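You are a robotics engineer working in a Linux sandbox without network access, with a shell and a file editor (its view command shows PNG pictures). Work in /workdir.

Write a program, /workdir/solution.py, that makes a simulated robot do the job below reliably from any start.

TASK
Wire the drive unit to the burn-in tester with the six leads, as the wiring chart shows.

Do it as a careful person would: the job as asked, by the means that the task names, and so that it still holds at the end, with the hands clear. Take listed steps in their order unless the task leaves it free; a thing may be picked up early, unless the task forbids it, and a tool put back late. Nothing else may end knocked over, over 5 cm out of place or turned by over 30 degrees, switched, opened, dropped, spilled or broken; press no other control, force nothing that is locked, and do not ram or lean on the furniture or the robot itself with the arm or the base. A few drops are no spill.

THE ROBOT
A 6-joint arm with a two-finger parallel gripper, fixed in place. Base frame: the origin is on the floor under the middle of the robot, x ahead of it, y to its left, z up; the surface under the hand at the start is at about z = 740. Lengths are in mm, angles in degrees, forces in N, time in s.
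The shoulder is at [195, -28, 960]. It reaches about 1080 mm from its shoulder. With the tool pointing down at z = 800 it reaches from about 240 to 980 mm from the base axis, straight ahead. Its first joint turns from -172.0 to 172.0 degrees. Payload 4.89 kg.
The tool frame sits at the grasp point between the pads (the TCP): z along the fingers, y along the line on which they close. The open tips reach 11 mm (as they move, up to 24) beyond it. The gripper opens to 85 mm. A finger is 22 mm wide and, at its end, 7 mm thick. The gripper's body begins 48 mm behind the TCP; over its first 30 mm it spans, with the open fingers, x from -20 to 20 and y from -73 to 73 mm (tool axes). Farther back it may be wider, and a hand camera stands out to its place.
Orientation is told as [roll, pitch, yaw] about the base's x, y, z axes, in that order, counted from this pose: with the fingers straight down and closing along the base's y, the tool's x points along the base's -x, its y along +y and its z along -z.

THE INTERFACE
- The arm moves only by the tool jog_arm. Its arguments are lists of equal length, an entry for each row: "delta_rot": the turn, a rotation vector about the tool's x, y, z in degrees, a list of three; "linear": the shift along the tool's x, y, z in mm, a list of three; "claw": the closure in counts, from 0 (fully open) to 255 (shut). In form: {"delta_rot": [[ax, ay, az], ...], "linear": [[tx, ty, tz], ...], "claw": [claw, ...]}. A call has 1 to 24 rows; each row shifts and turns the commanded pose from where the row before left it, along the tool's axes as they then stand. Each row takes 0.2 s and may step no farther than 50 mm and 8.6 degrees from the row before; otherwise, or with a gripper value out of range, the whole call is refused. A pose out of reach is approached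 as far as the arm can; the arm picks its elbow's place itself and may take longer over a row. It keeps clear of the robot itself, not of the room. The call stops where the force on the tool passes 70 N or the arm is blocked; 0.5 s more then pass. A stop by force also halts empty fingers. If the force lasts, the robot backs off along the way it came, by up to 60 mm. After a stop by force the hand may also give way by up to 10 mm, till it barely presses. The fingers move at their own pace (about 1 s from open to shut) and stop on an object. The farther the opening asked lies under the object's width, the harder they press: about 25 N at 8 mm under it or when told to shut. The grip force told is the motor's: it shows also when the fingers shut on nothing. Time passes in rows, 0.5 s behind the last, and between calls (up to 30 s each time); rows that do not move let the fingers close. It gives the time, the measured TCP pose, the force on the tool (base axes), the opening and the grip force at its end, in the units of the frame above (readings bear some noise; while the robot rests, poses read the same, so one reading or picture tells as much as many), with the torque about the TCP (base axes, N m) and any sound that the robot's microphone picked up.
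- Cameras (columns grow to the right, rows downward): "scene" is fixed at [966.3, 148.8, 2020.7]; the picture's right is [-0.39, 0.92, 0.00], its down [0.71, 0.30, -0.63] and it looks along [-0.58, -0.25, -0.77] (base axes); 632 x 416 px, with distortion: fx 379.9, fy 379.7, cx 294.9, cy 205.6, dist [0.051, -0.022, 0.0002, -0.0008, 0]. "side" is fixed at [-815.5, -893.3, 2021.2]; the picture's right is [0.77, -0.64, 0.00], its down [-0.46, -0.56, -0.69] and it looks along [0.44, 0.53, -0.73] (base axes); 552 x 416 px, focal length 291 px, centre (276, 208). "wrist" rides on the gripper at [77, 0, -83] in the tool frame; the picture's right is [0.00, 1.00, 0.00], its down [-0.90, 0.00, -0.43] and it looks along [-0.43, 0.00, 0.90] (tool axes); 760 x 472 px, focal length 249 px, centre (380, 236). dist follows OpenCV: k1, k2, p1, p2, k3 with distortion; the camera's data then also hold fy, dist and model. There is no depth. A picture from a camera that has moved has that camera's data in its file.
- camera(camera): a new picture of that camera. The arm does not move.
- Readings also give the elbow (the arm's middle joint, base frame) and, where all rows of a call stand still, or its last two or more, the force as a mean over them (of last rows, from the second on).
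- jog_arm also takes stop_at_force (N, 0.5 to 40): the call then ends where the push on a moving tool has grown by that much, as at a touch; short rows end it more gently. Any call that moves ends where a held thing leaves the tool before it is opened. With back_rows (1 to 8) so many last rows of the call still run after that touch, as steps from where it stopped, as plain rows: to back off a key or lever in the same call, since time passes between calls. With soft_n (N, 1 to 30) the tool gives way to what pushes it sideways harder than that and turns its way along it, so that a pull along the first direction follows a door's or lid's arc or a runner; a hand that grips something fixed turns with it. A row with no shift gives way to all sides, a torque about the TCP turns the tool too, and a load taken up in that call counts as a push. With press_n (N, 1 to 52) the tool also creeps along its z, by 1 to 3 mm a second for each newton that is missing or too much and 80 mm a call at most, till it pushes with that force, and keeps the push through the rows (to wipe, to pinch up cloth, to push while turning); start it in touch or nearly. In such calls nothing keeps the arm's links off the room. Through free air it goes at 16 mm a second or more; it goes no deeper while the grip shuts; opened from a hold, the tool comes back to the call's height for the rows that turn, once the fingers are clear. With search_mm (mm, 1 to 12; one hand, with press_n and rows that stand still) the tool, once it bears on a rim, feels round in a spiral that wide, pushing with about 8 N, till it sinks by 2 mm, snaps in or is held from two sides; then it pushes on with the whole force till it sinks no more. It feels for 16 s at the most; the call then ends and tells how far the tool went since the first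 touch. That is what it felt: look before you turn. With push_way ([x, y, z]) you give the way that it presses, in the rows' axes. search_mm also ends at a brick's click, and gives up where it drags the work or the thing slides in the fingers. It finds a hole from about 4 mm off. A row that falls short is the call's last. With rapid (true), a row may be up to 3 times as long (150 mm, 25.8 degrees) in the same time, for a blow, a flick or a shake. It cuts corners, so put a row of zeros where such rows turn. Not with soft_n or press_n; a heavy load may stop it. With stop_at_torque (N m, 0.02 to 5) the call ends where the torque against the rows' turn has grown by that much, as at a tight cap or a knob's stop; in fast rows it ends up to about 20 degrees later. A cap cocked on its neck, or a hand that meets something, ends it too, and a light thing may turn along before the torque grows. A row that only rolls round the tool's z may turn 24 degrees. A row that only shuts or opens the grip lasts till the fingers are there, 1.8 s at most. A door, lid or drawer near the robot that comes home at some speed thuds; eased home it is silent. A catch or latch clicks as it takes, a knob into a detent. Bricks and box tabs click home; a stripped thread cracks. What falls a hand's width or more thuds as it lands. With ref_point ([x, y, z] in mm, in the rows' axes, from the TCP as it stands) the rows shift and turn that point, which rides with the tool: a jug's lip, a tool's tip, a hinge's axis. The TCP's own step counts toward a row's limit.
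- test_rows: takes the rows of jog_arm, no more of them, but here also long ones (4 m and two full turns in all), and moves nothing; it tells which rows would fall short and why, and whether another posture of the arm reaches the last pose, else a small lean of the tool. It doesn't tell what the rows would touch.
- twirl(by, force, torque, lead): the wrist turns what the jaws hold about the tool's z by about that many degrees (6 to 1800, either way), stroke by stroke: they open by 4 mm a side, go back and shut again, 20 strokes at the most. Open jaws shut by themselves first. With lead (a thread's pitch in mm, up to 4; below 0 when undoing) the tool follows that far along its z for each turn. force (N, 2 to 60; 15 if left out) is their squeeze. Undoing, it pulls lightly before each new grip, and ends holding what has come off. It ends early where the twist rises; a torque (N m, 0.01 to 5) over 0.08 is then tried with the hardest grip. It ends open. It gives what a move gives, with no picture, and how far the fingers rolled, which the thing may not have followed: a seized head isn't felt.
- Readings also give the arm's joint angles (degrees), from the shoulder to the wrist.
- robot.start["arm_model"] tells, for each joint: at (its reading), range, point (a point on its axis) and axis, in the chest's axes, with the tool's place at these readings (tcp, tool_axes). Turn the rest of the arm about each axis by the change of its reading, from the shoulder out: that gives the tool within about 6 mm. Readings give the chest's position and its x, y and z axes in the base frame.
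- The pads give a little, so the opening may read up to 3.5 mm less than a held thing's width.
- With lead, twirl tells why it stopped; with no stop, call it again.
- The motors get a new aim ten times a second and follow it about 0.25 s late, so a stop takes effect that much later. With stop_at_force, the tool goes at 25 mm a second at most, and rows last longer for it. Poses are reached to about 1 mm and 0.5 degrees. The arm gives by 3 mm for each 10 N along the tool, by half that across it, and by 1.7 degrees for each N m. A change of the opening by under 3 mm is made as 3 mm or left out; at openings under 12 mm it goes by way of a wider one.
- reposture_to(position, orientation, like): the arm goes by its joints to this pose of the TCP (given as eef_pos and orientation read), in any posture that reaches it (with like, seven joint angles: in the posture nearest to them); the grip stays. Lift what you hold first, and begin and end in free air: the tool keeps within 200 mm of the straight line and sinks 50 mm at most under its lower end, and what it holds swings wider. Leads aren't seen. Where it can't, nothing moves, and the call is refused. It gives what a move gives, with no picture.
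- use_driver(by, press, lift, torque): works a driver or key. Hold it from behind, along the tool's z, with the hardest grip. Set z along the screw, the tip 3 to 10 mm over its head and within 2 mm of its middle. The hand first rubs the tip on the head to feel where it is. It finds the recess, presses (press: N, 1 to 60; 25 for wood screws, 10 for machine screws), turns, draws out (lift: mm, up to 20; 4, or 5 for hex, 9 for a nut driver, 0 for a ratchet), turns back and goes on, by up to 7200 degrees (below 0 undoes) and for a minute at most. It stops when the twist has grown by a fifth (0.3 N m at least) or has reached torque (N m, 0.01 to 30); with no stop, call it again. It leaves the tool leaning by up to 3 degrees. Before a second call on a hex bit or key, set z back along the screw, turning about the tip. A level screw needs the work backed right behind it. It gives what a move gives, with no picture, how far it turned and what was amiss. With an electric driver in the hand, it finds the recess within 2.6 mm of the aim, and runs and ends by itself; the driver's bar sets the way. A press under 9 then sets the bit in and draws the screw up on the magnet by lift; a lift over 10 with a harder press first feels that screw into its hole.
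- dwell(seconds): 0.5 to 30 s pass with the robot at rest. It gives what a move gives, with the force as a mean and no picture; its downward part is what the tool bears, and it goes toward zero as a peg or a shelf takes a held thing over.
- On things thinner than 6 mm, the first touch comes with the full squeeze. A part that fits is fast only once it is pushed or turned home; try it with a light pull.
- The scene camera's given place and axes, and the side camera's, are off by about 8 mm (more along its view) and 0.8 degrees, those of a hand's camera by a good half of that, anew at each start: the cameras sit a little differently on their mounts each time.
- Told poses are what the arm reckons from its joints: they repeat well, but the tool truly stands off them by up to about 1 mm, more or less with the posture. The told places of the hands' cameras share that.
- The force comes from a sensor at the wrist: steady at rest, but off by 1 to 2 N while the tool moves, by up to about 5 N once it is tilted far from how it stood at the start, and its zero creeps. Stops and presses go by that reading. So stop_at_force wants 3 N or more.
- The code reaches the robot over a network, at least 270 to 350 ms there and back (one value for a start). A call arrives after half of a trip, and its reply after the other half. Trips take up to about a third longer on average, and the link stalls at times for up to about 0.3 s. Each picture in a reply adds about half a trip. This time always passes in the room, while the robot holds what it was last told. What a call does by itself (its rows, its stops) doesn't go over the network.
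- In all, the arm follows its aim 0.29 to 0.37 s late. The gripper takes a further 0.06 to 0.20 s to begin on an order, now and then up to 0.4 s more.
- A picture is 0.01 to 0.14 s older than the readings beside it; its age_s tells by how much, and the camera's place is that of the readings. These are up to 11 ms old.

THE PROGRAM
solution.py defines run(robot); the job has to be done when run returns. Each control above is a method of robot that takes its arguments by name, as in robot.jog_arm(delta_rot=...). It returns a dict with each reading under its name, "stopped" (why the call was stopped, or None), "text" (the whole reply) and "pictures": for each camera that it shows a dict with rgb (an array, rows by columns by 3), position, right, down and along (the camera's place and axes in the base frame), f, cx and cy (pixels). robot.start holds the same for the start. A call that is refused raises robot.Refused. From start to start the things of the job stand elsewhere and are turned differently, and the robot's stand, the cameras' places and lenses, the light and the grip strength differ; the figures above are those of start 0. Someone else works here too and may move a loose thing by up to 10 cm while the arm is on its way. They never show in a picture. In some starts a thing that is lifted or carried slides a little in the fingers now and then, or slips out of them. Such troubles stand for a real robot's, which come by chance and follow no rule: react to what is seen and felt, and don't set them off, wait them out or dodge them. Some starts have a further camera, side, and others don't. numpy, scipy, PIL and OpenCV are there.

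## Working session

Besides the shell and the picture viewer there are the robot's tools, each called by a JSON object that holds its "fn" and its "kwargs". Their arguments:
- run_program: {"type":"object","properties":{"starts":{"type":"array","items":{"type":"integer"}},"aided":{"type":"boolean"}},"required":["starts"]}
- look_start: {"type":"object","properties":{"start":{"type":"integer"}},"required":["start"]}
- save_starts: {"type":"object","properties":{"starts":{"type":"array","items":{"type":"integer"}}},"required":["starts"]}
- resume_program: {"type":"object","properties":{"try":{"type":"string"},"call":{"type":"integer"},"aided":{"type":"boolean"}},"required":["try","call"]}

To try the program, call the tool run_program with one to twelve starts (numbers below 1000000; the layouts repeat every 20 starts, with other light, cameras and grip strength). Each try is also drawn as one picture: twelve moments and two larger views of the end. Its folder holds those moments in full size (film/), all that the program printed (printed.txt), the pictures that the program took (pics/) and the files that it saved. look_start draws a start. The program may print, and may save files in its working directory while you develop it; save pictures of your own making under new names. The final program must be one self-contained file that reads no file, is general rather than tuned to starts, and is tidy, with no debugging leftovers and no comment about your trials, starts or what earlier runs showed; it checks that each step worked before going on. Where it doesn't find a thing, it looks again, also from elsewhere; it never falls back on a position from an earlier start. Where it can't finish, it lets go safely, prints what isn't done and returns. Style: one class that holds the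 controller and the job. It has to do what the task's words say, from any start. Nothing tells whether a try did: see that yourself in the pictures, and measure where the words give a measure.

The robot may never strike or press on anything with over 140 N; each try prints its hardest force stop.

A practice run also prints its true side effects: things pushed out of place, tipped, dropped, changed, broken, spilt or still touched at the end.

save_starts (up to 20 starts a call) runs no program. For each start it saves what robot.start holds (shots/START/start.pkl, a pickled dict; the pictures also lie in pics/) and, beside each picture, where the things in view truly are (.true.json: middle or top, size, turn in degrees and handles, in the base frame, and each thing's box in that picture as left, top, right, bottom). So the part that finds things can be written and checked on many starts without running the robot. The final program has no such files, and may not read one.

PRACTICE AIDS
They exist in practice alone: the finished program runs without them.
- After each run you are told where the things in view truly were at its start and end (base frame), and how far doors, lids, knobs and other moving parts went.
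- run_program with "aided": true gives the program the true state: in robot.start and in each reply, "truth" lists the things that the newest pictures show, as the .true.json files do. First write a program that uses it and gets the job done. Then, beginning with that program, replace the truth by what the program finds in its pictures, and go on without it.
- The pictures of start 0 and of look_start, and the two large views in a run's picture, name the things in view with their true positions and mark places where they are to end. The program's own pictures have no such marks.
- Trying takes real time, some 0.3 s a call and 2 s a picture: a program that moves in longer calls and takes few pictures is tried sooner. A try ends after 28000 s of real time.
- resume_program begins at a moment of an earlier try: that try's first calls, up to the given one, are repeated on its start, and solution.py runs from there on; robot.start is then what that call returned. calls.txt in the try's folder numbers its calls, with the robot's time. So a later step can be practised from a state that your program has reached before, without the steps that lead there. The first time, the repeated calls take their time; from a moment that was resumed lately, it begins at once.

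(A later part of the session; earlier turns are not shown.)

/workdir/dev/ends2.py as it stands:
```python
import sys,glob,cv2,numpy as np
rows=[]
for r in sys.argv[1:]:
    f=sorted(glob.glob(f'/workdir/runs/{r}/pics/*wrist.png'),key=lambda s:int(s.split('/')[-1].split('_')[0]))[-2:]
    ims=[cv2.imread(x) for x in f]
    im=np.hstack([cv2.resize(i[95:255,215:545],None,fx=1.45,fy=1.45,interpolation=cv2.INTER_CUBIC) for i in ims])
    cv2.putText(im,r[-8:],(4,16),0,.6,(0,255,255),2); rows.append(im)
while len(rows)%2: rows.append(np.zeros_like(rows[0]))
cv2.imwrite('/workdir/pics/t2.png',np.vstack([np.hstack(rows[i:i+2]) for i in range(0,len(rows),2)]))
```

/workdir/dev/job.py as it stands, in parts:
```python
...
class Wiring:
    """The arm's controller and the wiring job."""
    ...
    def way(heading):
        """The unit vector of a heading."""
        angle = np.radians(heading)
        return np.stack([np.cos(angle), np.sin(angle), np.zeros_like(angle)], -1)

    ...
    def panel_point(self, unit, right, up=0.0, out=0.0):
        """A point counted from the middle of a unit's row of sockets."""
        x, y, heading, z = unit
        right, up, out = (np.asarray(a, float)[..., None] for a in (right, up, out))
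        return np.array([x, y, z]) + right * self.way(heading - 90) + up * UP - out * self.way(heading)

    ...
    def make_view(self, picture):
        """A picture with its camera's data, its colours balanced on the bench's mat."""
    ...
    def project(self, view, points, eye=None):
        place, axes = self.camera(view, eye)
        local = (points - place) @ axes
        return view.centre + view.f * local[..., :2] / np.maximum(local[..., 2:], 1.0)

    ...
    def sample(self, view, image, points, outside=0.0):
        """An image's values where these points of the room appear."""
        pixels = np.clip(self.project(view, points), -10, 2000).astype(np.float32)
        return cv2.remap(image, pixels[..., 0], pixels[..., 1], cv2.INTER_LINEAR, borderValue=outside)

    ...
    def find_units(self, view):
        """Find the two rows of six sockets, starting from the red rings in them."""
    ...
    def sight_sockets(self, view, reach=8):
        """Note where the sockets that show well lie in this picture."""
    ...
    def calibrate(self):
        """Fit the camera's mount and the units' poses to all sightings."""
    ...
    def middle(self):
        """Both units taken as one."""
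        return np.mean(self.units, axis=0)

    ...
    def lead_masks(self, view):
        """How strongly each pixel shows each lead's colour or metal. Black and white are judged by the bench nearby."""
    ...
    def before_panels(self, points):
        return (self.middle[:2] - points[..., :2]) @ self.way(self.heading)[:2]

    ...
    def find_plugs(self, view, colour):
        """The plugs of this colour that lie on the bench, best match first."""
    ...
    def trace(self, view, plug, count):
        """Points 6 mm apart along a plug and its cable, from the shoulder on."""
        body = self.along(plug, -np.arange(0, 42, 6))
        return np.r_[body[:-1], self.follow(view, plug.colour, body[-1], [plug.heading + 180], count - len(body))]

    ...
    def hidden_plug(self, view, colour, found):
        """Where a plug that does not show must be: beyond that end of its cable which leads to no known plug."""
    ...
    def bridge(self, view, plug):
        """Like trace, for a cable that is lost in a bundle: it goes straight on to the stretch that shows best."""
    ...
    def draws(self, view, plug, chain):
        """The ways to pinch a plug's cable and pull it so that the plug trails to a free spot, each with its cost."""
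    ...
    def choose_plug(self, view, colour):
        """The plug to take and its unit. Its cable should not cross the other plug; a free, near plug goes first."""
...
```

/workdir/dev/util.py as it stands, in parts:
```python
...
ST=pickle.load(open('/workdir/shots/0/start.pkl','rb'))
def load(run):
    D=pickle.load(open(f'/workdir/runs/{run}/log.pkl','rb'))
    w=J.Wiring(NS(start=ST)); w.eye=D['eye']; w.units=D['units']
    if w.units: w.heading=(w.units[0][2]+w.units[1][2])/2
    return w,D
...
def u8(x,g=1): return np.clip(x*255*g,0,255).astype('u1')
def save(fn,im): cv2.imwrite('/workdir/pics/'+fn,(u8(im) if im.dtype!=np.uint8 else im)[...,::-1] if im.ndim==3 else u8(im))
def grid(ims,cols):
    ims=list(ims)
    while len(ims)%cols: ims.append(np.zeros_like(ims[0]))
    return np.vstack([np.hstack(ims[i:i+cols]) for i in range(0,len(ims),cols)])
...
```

View /workdir/pics/t1.png

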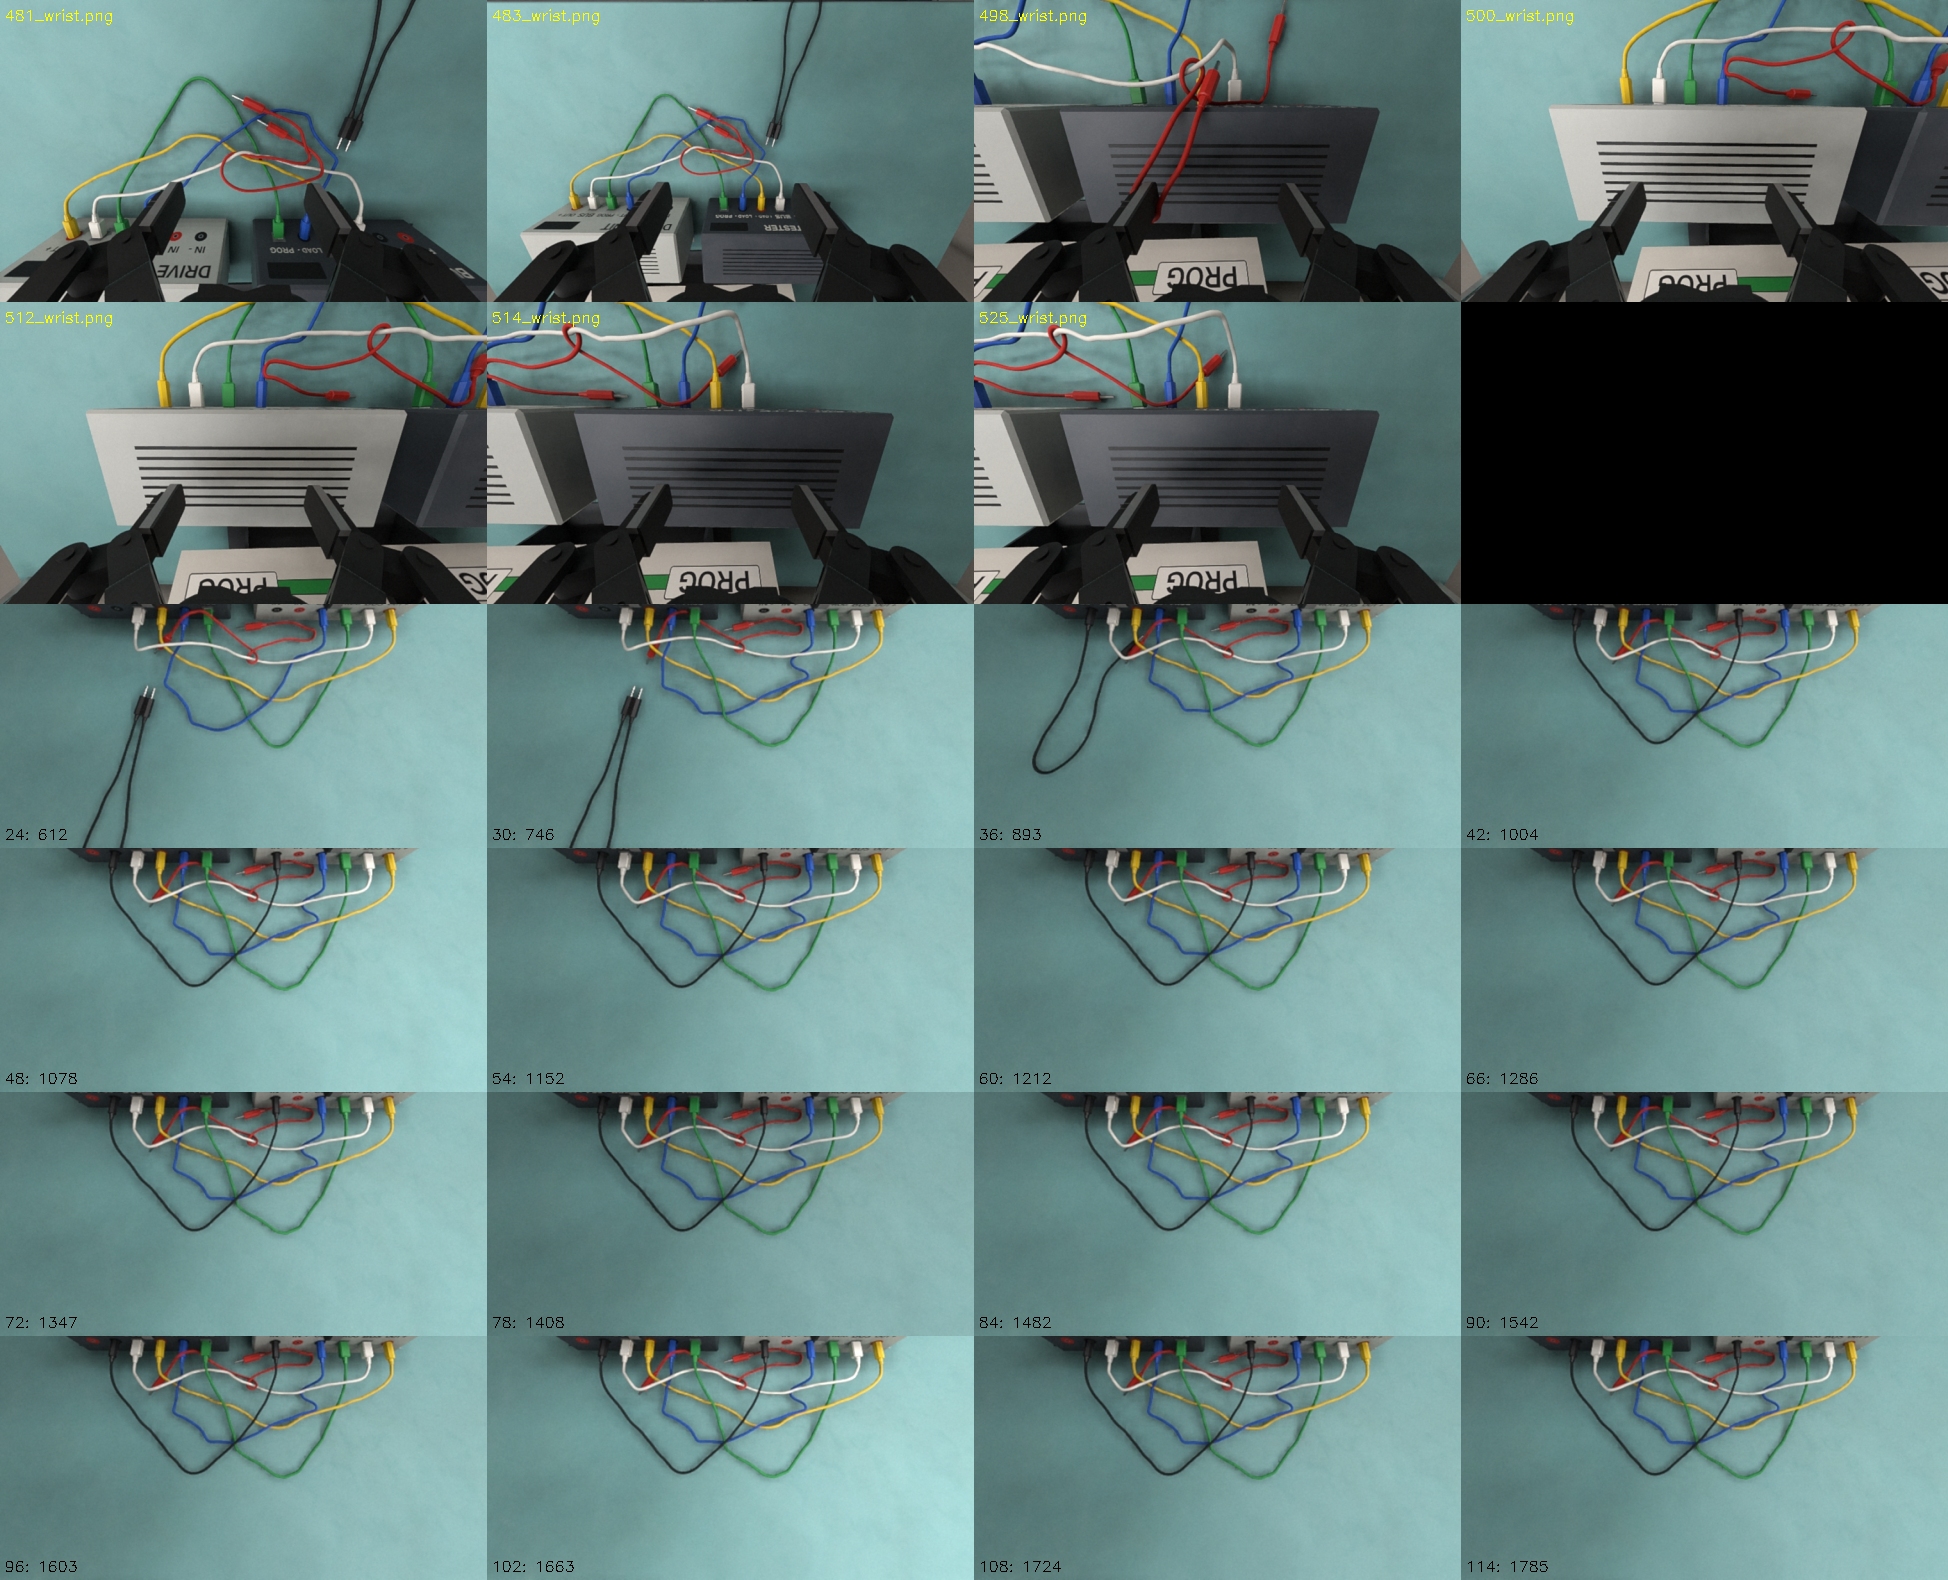

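```bash
cd /workdir/dev; cat > t26.py <<'E'
from util import *
import itertools
def pics(run):
    fs=sorted(glob.glob(f'/workdir/runs/{run}/pics/*wrist.json'),key=lambda s:int(s.split('/')[-1].split('_')[0]))
    return {int(f.split('/')[-1].split('_')[0]):f for f in fs}
def pic(f):
    d=json.load(open(f)); d['rgb']=cv2.imread(f[:-4]+'png')[...,::-1].copy(); return d
def restore(run):
    P=pics(run); ks=sorted(P); w=J.Wiring(NS(start=ST)); w.note=lambda *a:None; w.heading=-45.
    ks=[k for k in ks if k>0]
    v=w.make_view(pic(P[ks[0]])); assert w.find_units(v); w.sight_sockets(v)
    for k in ks[1:6]: w.sight_sockets(w.make_view(pic(P[k]))); w.calibrate()
    w.heading=w.middle[2]; w.edge=float(w.middle[:2]@w.way(w.heading)[:2]-352)
    w.plan={'red': (0, 1), 'yellow': (3, 5), 'green': (5, 3), 'blue': (4, 2), 'black': (1, 0), 'white': (2, 4)}
    def view(k):
        v=w.make_view(pic(P[k])); v.masks=w.lead_masks(v); return v
    return w,view,ks
if __name__=='__main__':
    w,view,ks=restore('038_start414'); print(w.eye,w.units)
    w.seated={(c,n) for c in w.plan for n in (0,1) if c!='red'}
    ims=[]
    for k in (1004,1212,1663):
        ov=view(k); f=w.find_plugs(ov,'red'); h=w.hidden_plug(ov,'red',f) if len(f)<2 else None
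        print(k,f,h); w.loose={'red':f+([h] if h else [])}
        print(' chosen',w.choose_plug(ov,'red'))
        v=view(k+4); im=u8(v.rgb).copy()
        for p in w.loose['red']:
            t=w.trace(v,p,52); b=w.bridge(v,p)
            print('  ',w.before_panels(p.point),len(t),len(b),len(list(w.draws(v,p,t))),len(list(w.draws(v,p,b))))
            for q in w.project(v,t): cv2.circle(im,tuple(np.round(q).astype(int)),1,(255,0,255),-1)
        ims.append(cv2.resize(im[100:330,200:560],None,fx=1.8,fy=1.8))
    R,O=np.meshgrid(np.arange(-260,260,.8),np.arange(-20,200,.8)); v=view(1006)
    o=u8(w.sample(v,v.rgb,w.panel_point(w.middle,R,-36,O)))
    o=cv2.resize(o,(1944,int(1944*o.shape[0]/o.shape[1])))
    save('t1.png',np.vstack([grid(ims,3),o]))
E
python3 t26.py
```

```text
[-0.72  0.04  5.5   0.15 -0.33 -0.47] [array([ 581.85, -447.77,  -44.99,  780.02]), array([ 377.23, -652.83,  -44.96,  779.89])]
1004 [Plug(colour='red', point=array([ 464.41, -543.  ,  745.95]), heading=np.float64(61.999999999999986), score=0.8252192735671997), Plug(colour='red', point=array([ 531.94, -403.7 ,  745.95]), heading=np.float64(104.99999999999999), score=0.5612139701843262)] None
 chosen (Plug(colour='red', point=array([ 531.94, -403.7 ,  745.95]), heading=np.float64(104.99999999999999), score=0.5612139701843262), 1)
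   15.858085192258324 52 64 0 0
   66.55101967405282 52 64 0 0
1212 [Plug(colour='red', point=array([ 463.75, -542.67,  745.95]), heading=np.float64(62.999999999999986), score=0.8277145624160767), Plug(colour='red', point=array([ 532.07, -404.18,  745.95]), heading=np.float64(104.99999999999999), score=0.5724596381187439)] None
 chosen (Plug(colour='red', point=array([ 532.07, -404.18,  745.95]), heading=np.float64(104.99999999999999), score=0.5724596381187439), 1)Traceback (most recent call last):
  File "/workdir/dev/t26.py", line 26, in <module>
    v=view(k+4); im=u8(v.rgb).copy()
  File "/workdir/dev/t26.py", line 16, in view
    v=w.make_view(pic(P[k])); v.masks=w.lead_masks(v); return v
                      ~^^^
KeyError: 1216
```

View /workdir/pics/t1.png

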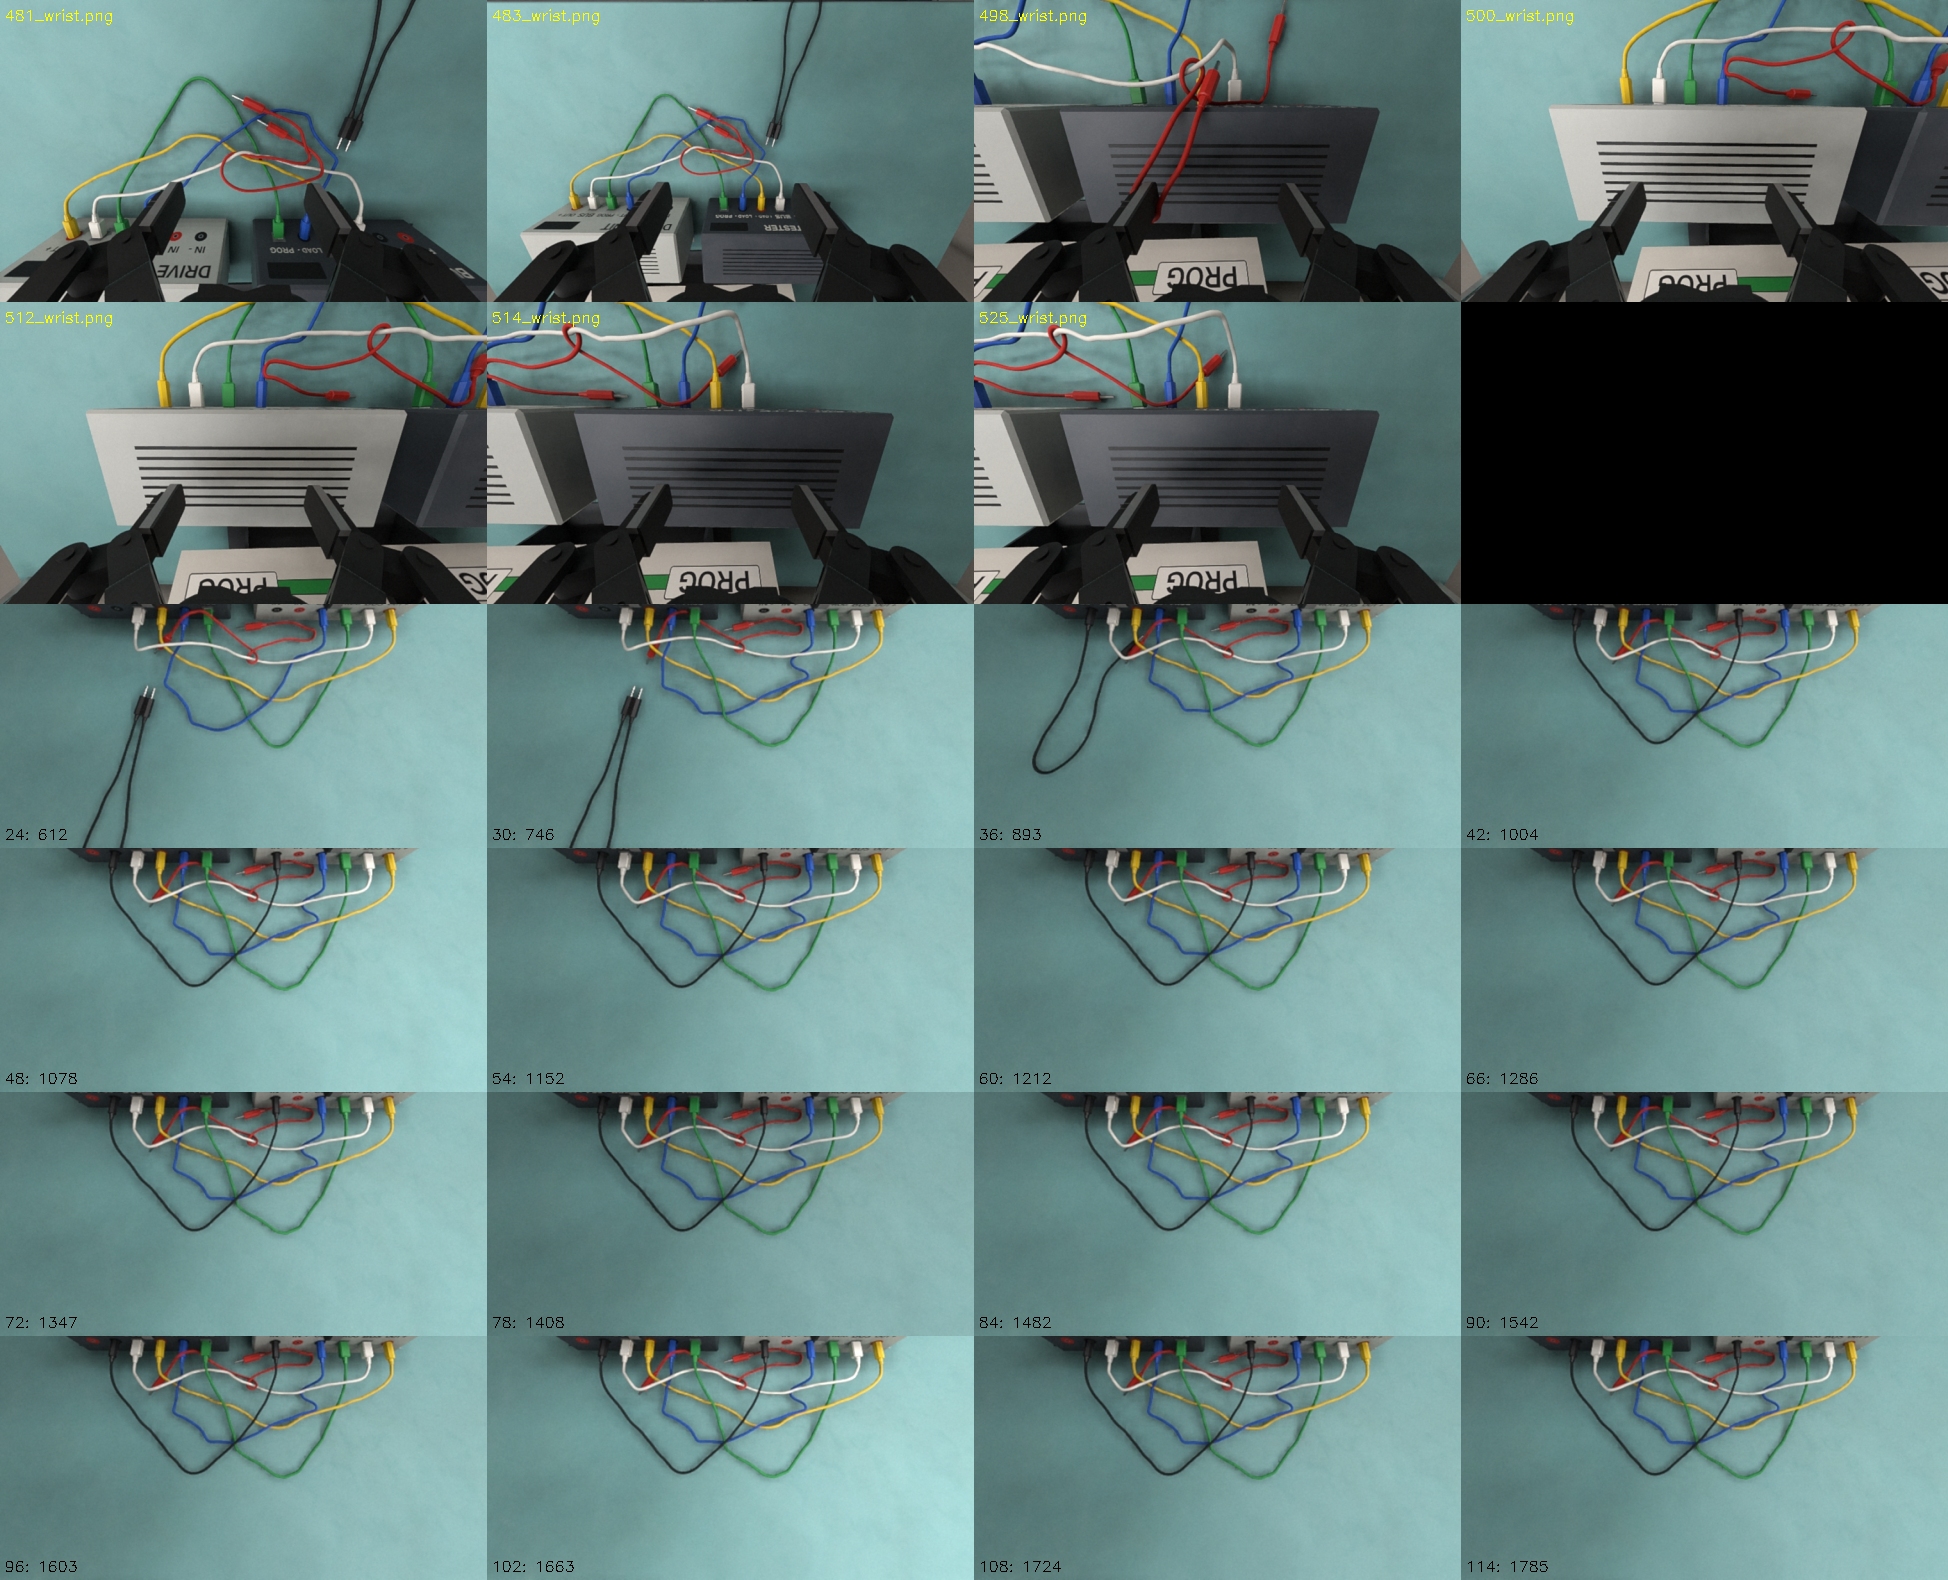

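```bash
cd /workdir; cmp solution.py dev/final_037.py && echo same; wc -l solution.py; ls; cd dev; python3 ends2.py 038_start41{0..9}; ls pics | head -30
```

```text
same
1146 solution.py
dev
montage.py
pics
runs
shots
solution.py
start0ls: cannot access 'pics': No such file or directory
```

```bash
cd /workdir; sed -n 1,420p solution.py
```

```text
"""Wire the drive unit to the burn-in tester with the six leads, as the wiring chart shows.

The wrist camera finds the bench, the two units and the chart, and the chart's labels are matched with those over the
sockets. Plug after plug is then taken by its body and pushed in till it snaps. A plug that the fingers cannot get at
is first drawn into the open by its cable. At the end every plug is checked from above.

Lengths are in mm, angles in degrees and forces in N. A heading is a direction on the bench, counted from the base's x.
"""
import itertools
from collections import Counter, namedtuple
from types import SimpleNamespace

import cv2
import numpy as np
from scipy.optimize import least_squares
from scipy.spatial.distance import cdist
from scipy.spatial.transform import Rotation

# The robot
UP = np.array([0.0, 0.0, 1.0])
TOOL_DOWN = np.diag([-1.0, 1.0, -1.0])
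CAMERA_AT = np.array([77.0, 0.0, -83.0])  # in the tool frame
CLEAR_ROWS = 250  # rows of a wrist picture that the hand does not hide
FINGER_END = 24.2  # beyond the TCP, with the fingers nearly shut
LOOK_REACH = 850.0  # from the first joint's axis, with the camera looking down
HAND = np.array(  # points on the outside of the nearly shut hand and its camera, in the tool frame
    [(x * i, y * j, z) for i in (-1, 0, 1) for j in (-1, 0, 1) for x, y, z in (
        (11, 19, 23), (11, 23, -12), (20, 42, -33), (20, 55, -48), (20, 66, -62), (20, 66, -80), (40, 40, -80))]
    + [(x, y, z) for x in (60, 100) for y in (-35, 0, 35) for z in (-65, -100)], float)

# The things of the job
BENCH_Z = 740.0
BENCH_RGB = np.array([0.42, 0.62, 0.60], np.float32)
UNIT_SIZE = np.array([250.0, 120.0, 105.0])
SOCKET_Z = BENCH_Z + 40.0
PITCH = 36.0  # from socket to socket
LEAD_LENGTH = 510.0
BANANA = SimpleNamespace(length=28.0, width=12.0, height=12.0, nose=16.0, nose_width=4.0, grip=19.0)
DATA = SimpleNamespace(length=26.0, width=14.0, height=11.0, nose=12.0, nose_width=11.5, grip=18.5)
KINDS = {"red": BANANA, "black": BANANA, "yellow": BANANA, "blue": BANANA, "white": DATA, "green": DATA}

# How the hand works
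TILT = 8.0  # the fingers' forward lean, which keeps the hand's body off the panels
OVER_CABLES = 4.3  # the height at which the fingers' ends clear a cable on the bench
TRAVEL_Z = BENCH_Z + 145.0
SWING_Z = BENCH_Z + 340.0
SWING_RADIUS = 520.0
MOST_STEPS = 150

Plug = namedtuple("Plug", "colour point heading score")  # point: the middle of its shoulder; score 0: not seen itself
Draw = namedtuple("Draw", "cost pinch heading end end_heading")


class Wiring:
    """The arm's controller and the wiring job."""

    def __init__(self, robot):
        self.robot = robot
        self.claw = 0
        self.snapped = False  # whether a plug has been heard to snap in
        self.pull = np.zeros(3)  # the force of the last snag
        self.eye = np.zeros(6)  # the camera's shift and turn from its told pose
        self.heading = self.edge = 0.0  # the way from the bench's front edge to the units, and that edge's distance
        self.units = []  # left and right: x, y, heading and z of the middle of the row of sockets
        self.sightings = []  # sockets in pictures, to calibrate by
        self.words = []  # for each unit, the labels over its sockets
        self.plan = {}  # colour: its socket's index on each unit
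        self.seated = set()  # (colour, unit number)
        self.overview = None
        self.loose = {}  # colour: its plugs on the bench
        self.current = None  # the colour in work
        self.setbacks = Counter()  # by colour, the steps since a plug last went in
        self.misses = Counter()  # by colour, the grasps that came to nothing
        self.pinches = []  # places where a cable has been pinched since a plug last went in
        self.random = np.random.default_rng(0)
        arm = robot.start["arm_model"]
        self.pivot = np.array(arm["point"][0]) * [1, 1, 0]
        self.arm_offset = (np.array(arm["point"][6]) - self.pivot) @ arm["axis"][1]
        self.read(robot.start)

    # ------------------------------------------------------------ geometry
    @staticmethod
    def way(heading):
        """The unit vector of a heading."""
        angle = np.radians(heading)
        return np.stack([np.cos(angle), np.sin(angle), np.zeros_like(angle)], -1)

    def bearing(self, vector):
        """The heading of a vector, within half a turn of the way that the units face."""
        return (np.degrees(np.arctan2(vector[..., 1], vector[..., 0])) - self.heading + 180) % 360 - 180 + self.heading

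    @staticmethod
    def attitude(heading, tilt=0.0, roll=0.0):
        """The tool's axes with the camera behind, the fingers down and leaning by the tilt toward the heading."""
        return Rotation.from_euler("ZXY", [heading, roll, -tilt], degrees=True).as_matrix() @ TOOL_DOWN

    @staticmethod
    def ramp(values, none, full):
        return np.clip((values - none) / (full - none), 0, 1)

    def spot(self, ahead, left, z):
        """A point in the bench's directions, counted from the robot's base."""
        return ahead * self.way(self.heading) + left * self.way(self.heading + 90) + z * UP

    def panel_point(self, unit, right, up=0.0, out=0.0):
        """A point counted from the middle of a unit's row of sockets."""
        x, y, heading, z = unit
        right, up, out = (np.asarray(a, float)[..., None] for a in (right, up, out))
        return np.array([x, y, z]) + right * self.way(heading - 90) + up * UP - out * self.way(heading)

    # ------------------------------------------------------------ motion
    def read(self, reply):
        self.reply = reply
        self.pos = np.array(reply["eef_pos"], float)
        self.rot = Rotation.from_euler("xyz", reply["orientation"], degrees=True).as_matrix() @ TOOL_DOWN
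        self.force = np.array(reply.get("mean force", reply["force"]), float)
        self.opening = reply["opening"]
        self.snapped |= "snap" in reply["text"]

    def move(self, *legs, step=45.0, rest=0, **options):
        """Go through the (place, attitude) legs in straight lines. True if the tool got to the end."""
        pos, rot = self.pos, self.rot
        rows = []
        for goal, goal_rot in legs:
            turn = np.zeros(3) if goal_rot is None else Rotation.from_matrix(rot.T @ goal_rot).as_rotvec(degrees=True)
            count = int(np.ceil(max(np.linalg.norm(goal - pos) / step, np.linalg.norm(turn) / 8.4, 1)))
            shift = (goal - pos) / count
            for _ in range(count):
                linear = rot.T @ shift
                pos, rot = pos + shift, rot @ Rotation.from_rotvec(turn / count, degrees=True).as_matrix()
                rows.append((linear.tolist(), (turn / count).tolist(), pos))
        rows += [([0, 0, 0], [0, 0, 0], pos)] * rest
        while rows:
            batch, rows = rows[:24], rows[24:]
            self.read(self.robot.jog_arm(linear=[r[0] for r in batch], delta_rot=[r[1] for r in batch],
                                         claw=[self.claw] * len(batch), **options))
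            if self.reply["stopped"] or np.linalg.norm(self.pos - batch[-1][2]) > 15:
                return False
        return True

    def ease(self, *legs, limit=6.0, step=20.0):
        """Go through the legs slowly. Where something resists with this force, back off a little and give False."""
        for leg in legs:
            start = self.pos
            if not self.move(leg, step=step, stop_at_force=limit):
                self.pull, way_back = self.force, start - self.pos
                self.move((self.pos + way_back * 25 / max(np.linalg.norm(way_back), 25), None), step=8)
                return False
        return True

    def set_gap(self, gap):
        self.claw = int(np.interp(gap, [0, 18, 26, 85], [255, 200, 175, 0]))

    def swing_to(self, heading):
        """Turn about the first joint to this bearing. The hand comes in only once the elbow is away from the mast."""
        offset = self.pos - self.pivot
        start = self.bearing(offset)
        ways = self.way(start + np.linspace(0.25, 1, 4) * ((heading - start + 180) % 360 - 180))
        spiral = np.linspace((np.linalg.norm(offset[:2]), offset[2]), (SWING_RADIUS, SWING_Z), 4)
        self.move(*[(self.pivot + radius * way + z * UP, self.rot) for way, (radius, z) in zip(ways, spiral)])

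    def wrist_turns(self, points, headings):
        """Whether the wrist can turn to these headings with the tool over these points."""
        offset = points - self.pivot
        first_joint = self.bearing(offset) - np.degrees(self.arm_offset / np.linalg.norm(offset[..., :2], axis=-1))
        return (np.abs(headings - first_joint) < 164) & (np.abs(headings - self.heading) < 165)

    # ------------------------------------------------------------ pictures
    def look(self):
        return self.make_view(self.robot.camera(camera="wrist")["pictures"]["wrist"])

    def look_at_leads(self):
        view = self.look()
        view.masks = self.lead_masks(view)
        return view

    def look_down(self, point, height):
        """Look down on a point from this height, staying over the bench and within reach."""
        point = point + max(30 - point @ self.way(self.heading) + self.edge, 0) * self.way(self.heading)
        rot = self.attitude(self.heading, -8)
        offset = np.r_[point[:2], BENCH_Z + height] - rot @ CAMERA_AT - self.pivot
        offset[:2] *= min(LOOK_REACH / np.linalg.norm(offset[:2]), 1)
        self.move((self.pivot + offset, rot))
        return self.look_at_leads()

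    def make_view(self, picture):
        """A picture with its camera's data, its colours balanced on the bench's mat."""
        rgb = picture["rgb"].astype(np.float32) / 255
        red, green, blue = cv2.split(cv2.blur(rgb, (5, 5)))
        teal = (green > 1.15 * red) & (green > 0.2) & (np.abs(blue - green) < 0.2 * green)
        if teal.mean() > 0.02:
            rgb *= BENCH_RGB / np.median(rgb[teal], axis=0)
        return SimpleNamespace(rgb=rgb, teal=teal, told=np.array(picture["position"], float), f=picture["f"],
                               axes=np.array([picture["right"], picture["down"], picture["along"]], float).T,
                               centre=np.array([picture["cx"], picture["cy"]]) - 0.5)

    def camera(self, view, eye=None):
        """The camera's true place and axes."""
        eye = self.eye if eye is None else eye
        return view.told + view.axes @ eye[:3], view.axes @ cv2.Rodrigues(np.radians(eye[3:]))[0]

    def project(self, view, points, eye=None):
        place, axes = self.camera(view, eye)
        local = (points - place) @ axes
        return view.centre + view.f * local[..., :2] / np.maximum(local[..., 2:], 1.0)

    def rays(self, view, pixels):
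        flat = (np.asarray(pixels, float) - view.centre) / view.f
        return np.concatenate([flat, np.ones_like(flat[..., :1])], -1) @ self.camera(view)[1].T

    def at_height(self, view, pixels, z):
        place, rays = self.camera(view)[0], self.rays(view, pixels)
        return place + rays * (z - place[2]) / np.minimum(rays[..., 2:], -1e-3)

    def sample(self, view, image, points, outside=0.0):
        """An image's values where these points of the room appear."""
        pixels = np.clip(self.project(view, points), -10, 2000).astype(np.float32)
        return cv2.remap(image, pixels[..., 0], pixels[..., 1], cv2.INTER_LINEAR, borderValue=outside)

    # ------------------------------------------------------------ bench and units
    def find_bench(self, view):
        """Find the bench's front edge: the longest straight stretch of its outline that faces the robot."""
        teal = cv2.morphologyEx(view.teal.astype(np.uint8), cv2.MORPH_OPEN, np.ones((7, 7)))
        teal = cv2.morphologyEx(teal, cv2.MORPH_CLOSE, np.ones((15, 15)))  # across the cables
        outlines = cv2.findContours(teal, cv2.RETR_EXTERNAL, cv2.CHAIN_APPROX_NONE)[0]
        if not outlines:
            return False
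        pixels = max(outlines, key=cv2.contourArea)[:, 0]
        pixels = pixels[np.all((pixels > 3) & (pixels < np.array(teal.shape[::-1]) - 4), axis=1)]
        points = np.unique(np.round(self.at_height(view, pixels, BENCH_Z)[:, :2] / 5) * 5, axis=0)
        if len(points) < 50:
            return False
        edges = []
        for heading in np.arange(-180, 180, 1.0):
            ahead = points @ self.way(heading)[:2]
            if ahead.min() > 150:
                edges.append((np.sum(ahead < ahead.min() + 12), heading, ahead.min()))
        if not edges or max(edges)[0] < 30:
            return False
        _, self.heading, self.edge = max(edges)
        return True

    def panel_image(self, view, unit, right, up):
        return self.sample(view, view.rgb, self.panel_point(unit, *np.meshgrid(right, up)))

    def symmetry(self, view, unit, right, reach):
        """How symmetric the panel looks about each point round a socket's supposed place, 1 mm apart."""
        span = np.arange(-reach - 11, reach + 11.5, 0.5)
        patch = self.panel_image(view, unit, right + span, span)
        patch = cv2.GaussianBlur(patch, (0, 0), 1.0)[::2, ::2]
        disc = np.hypot(*np.mgrid[-11:12, -11:12]) <= 11.5
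        windows = np.lib.stride_tricks.sliding_window_view(patch, (23, 23), (0, 1))[..., disc]
        windows = windows - windows.mean(-1, keepdims=True)
        return (windows * windows[..., ::-1]).mean((2, 3)) / ((windows ** 2).mean((2, 3)) + 1e-4)

    def find_units(self, view):
        """Find the two rows of six sockets, starting from the red rings in them."""
        red, green, blue = cv2.split(view.rgb)
        mask = ((red > 1.6 * np.maximum(green, blue)) & (red > 0.15)).astype(np.uint8)
        _, _, stats, centres = cv2.connectedComponentsWithStats(mask)
        rings = []
        for (_, _, width, height, area), centre in zip(stats[1:], centres[1:]):
            point = self.at_height(view, centre, SOCKET_Z)
            size = 17 * view.f / ((point - view.told) @ view.axes[:, 2])
            if area > 10 and 0.6 * size < width < 1.6 * size and height < 1.6 * size:
                rings.append(point)
        found = []
        for a, b in itertools.permutations(rings, 2):
            gap = np.linalg.norm(b - a)
            steps = int(round(gap / PITCH))
            heading = np.degrees(np.arctan2(b[1] - a[1], b[0] - a[0])) + 90
            if 1 <= steps <= 5 and abs(gap - steps * PITCH) < 8 and self.way(heading) @ self.way(self.heading) > 0.7:
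                for first in range(6 - steps):
                    middle = (a + b) / 2 + (2.5 - first - steps / 2) * PITCH * self.way(heading - 90)
                    unit = np.array([middle[0], middle[1], heading, SOCKET_Z])
                    scores = [self.symmetry(view, unit, (i - 2.5) * PITCH, 3).max() for i in range(6)]
                    found.append((np.mean(scores), unit))
        units = []
        for score, unit in sorted(found, key=lambda f: -f[0]):
            if score > 0.65 and all(np.linalg.norm(unit[:2] - u[:2]) > 6 * PITCH for u in units):
                units.append(unit)
        if len(units) < 2:
            return False
        self.units = sorted(units[:2], key=lambda u: u[:2] @ self.way(self.heading - 90)[:2])
        return True

    def sight_sockets(self, view, reach=8):
        """Note where the sockets that show well lie in this picture."""
        for number, unit in enumerate(self.units):
            for index in range(6):
                right = (index - 2.5) * PITCH
                centre = self.panel_point(unit, right)
                column, row = self.project(view, centre)
                sight = centre - view.told
                if not (25 < column < 735 and 25 < row < CLEAR_ROWS + 10) or np.linalg.norm(sight) > 480 \
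                        or sight @ self.way(unit[2]) < 0.45 * np.linalg.norm(sight):
                    continue
                score = self.symmetry(view, unit, right, reach)
                j, i = np.unravel_index(score.argmax(), score.shape)
                if score[j, i] < 0.7 or not (0 < i < 2 * reach and 0 < j < 2 * reach):
                    continue
                di, dj = ((a - c) / (2 * (a - 2 * b + c)) for a, b, c in (score[j, i - 1:i + 2], score[j - 1:j + 2, i]))
                pixel = self.project(view, self.panel_point(unit, right + i + di - reach, j + dj - reach))
                self.sightings.append((view, number, right, pixel))

    def calibrate(self):
        """Fit the camera's mount and the units' poses to all sightings."""
        def misfit(x):
            units = x[6:].reshape(2, 4)
            errors = [self.project(view, self.panel_point(units[number], right), x[:6]) - pixel
                      for view, number, right, pixel in self.sightings]
            return np.r_[np.concatenate(errors) / 0.7, x[:3] / 5, x[3:6] / 0.3, (units[:, 3] - SOCKET_Z) / 0.3]

        fit = least_squares(misfit, np.r_[self.eye, np.ravel(self.units)], loss="soft_l1")
        self.eye, self.units = fit.x[:6], list(fit.x[6:].reshape(2, 4))

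    @property
    def middle(self):
        """Both units taken as one."""
        return np.mean(self.units, axis=0)

    def face_bench(self):
        """Swing the hand round to the bench, looking in other directions while that does not show."""
        found = self.find_bench(self.make_view(self.robot.start["pictures"]["wrist"]))
        for heading in (0, -45, 45, -90, 90):
            if not found:
                self.swing_to(heading)
                found = self.find_bench(self.look())
        if found:
            self.swing_to(self.heading)
        return found

    def survey(self):
        """Find the two units, measure them and the camera's mount from several sides, and read their labels."""
        for left in (0, 150, -150):
            self.move((self.spot(self.edge + 150, left, 1020), self.attitude(self.heading, 35)))
            view = self.look()
            if self.find_units(view):
                break
        else:
            return False
        self.sight_sockets(view)
        for number, right, up, out, turn, tilt in ((0, 145, 200, 150, 0, 55), (0, -40, 130, 50, -35, 25),
                                                   (0, 0, 90, 50, 0, 50), (1, 0, 90, 50, 0, 50),
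                                                   (1, 40, 130, 50, 35, 25)):
            unit = self.units[number]
            self.move((self.panel_point(unit, right, up, out), self.attitude(unit[2] + turn, tilt)))
            view = self.look()
            self.sight_sockets(view)
            self.calibrate()
            if right == 0:
                self.words.append(self.panel_words(view, number))
        self.heading = self.middle[2]
        return True

    # ------------------------------------------------------------ chart
    @staticmethod
    def hues(rgb):
        """How strongly each pixel shows each of the four vivid lead colours, from 0 to 1."""
        red, green, blue = cv2.split(rgb + 0.02)
        ratios = {"red": red / np.maximum(green, blue),
                  "yellow": np.minimum(red, green) / np.maximum(blue, 2 * (red - green)),
                  "green": green / np.maximum(red, blue) * 1.15,
                  "blue": blue / np.maximum(red, green) * 1.15}
        return {colour: np.clip((ratio - 1.25) / 0.6, 0, 1) for colour, ratio in ratios.items()}

    @staticmethod
    def word(patch):
        """The lettering in a patch, cut to its outline and brought to a standard size."""
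        grey = cv2.GaussianBlur(patch.mean(2), (0, 0), 1.0)
        ink = np.abs(grey - np.median(np.r_[grey[0], grey[-1]]))
        ink /= np.percentile(ink, 98) + 1e-3
        rows = np.flatnonzero((ink > 0.45).mean(1) > 0.12)
        if len(rows) < 4:
            return np.zeros((24, 96), np.float32)
        line = ink[rows[0]:rows[-1] + 1]
        inked = line[len(line) // 4:-len(line) // 4].max(0) > 0.3
        return cv2.resize(line[:, inked.argmax():len(inked) - inked[::-1].argmax()], (96, 24))

    @staticmethod
    def likeness(word, other):
        word, other = (cv2.GaussianBlur(w, (0, 0), 1.5) for w in (word, other))
        frame = cv2.copyMakeBorder(word, 2, 2, 4, 4, cv2.BORDER_CONSTANT)
        return max(cv2.matchTemplate(frame, cv2.resize(other, (width, 24)), cv2.TM_CCOEFF_NORMED).max()
                   for width in (92, 96, 100))

    def chart_rows(self, view):
        """Find the chart by its pairs of coloured bars. Gives each colour's two labels and the chart's offset."""
        right, up = np.meshgrid(np.arange(-350.0, 350), np.arange(400.0, 20, -1))
        sheet = self.sample(view, view.rgb, self.panel_point(self.middle, right, up, -220))
        masks = {colour: hue > 0.5 for colour, hue in self.hues(sheet).items()}
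        grey = sheet.max(2)
        masks["black"] = grey < 0.4 * cv2.morphologyEx(grey, cv2.MORPH_CLOSE, np.ones((25, 1)))
        bars = {}
        for colour, mask in masks.items():
            mask = cv2.morphologyEx(mask.astype(np.uint8), cv2.MORPH_OPEN, np.ones((5, 25)))
            _, _, stats, centres = cv2.connectedComponentsWithStats(mask)
            found = [c for c, s in zip(centres, stats) if 40 < s[2] < 85 and s[3] < 22]
            pairs = [(a, b) for a, b in itertools.permutations(found, 2)
                     if 90 < b[0] - a[0] < 150 and abs(b[1] - a[1]) < 20]
            if len(pairs) != 1:
                return None
            bars[colour] = np.array(pairs[0])
        heights = np.sort([pair[:, 1].mean() for pair in bars.values()])
        rows = {colour: round((pair[:, 1].mean() - heights[0]) / np.median(np.diff(heights)))
                for colour, pair in bars.items()}
        flat = [(side * 60, rows[colour] * 32) for colour in bars for side in (-1, 1)]
        warp = cv2.findHomography(np.array(flat, float), np.concatenate(list(bars.values())))[0]

        def label(row, side):
            grid = np.dstack(np.meshgrid(side * 137 + np.arange(-42, 42, 0.5), row * 32 + np.arange(-10, 10, 0.5)))
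            return cv2.remap(sheet, cv2.perspectiveTransform(grid, warp).astype(np.float32), None, cv2.INTER_LINEAR)

        spare = [row for row in range(max(rows.values()) - 5, 6) if row not in rows.values()]
        if warp is None or not spare:
            return None
        rows["white"] = max(spare, key=lambda row: min(label(row, side).std() for side in (-1, 1)))
        words = {colour: [self.word(label(row, side)) for side in (-1, 1)] for colour, row in rows.items()}
        return words, np.mean(list(bars.values()), (0, 1))[0] - 350
```

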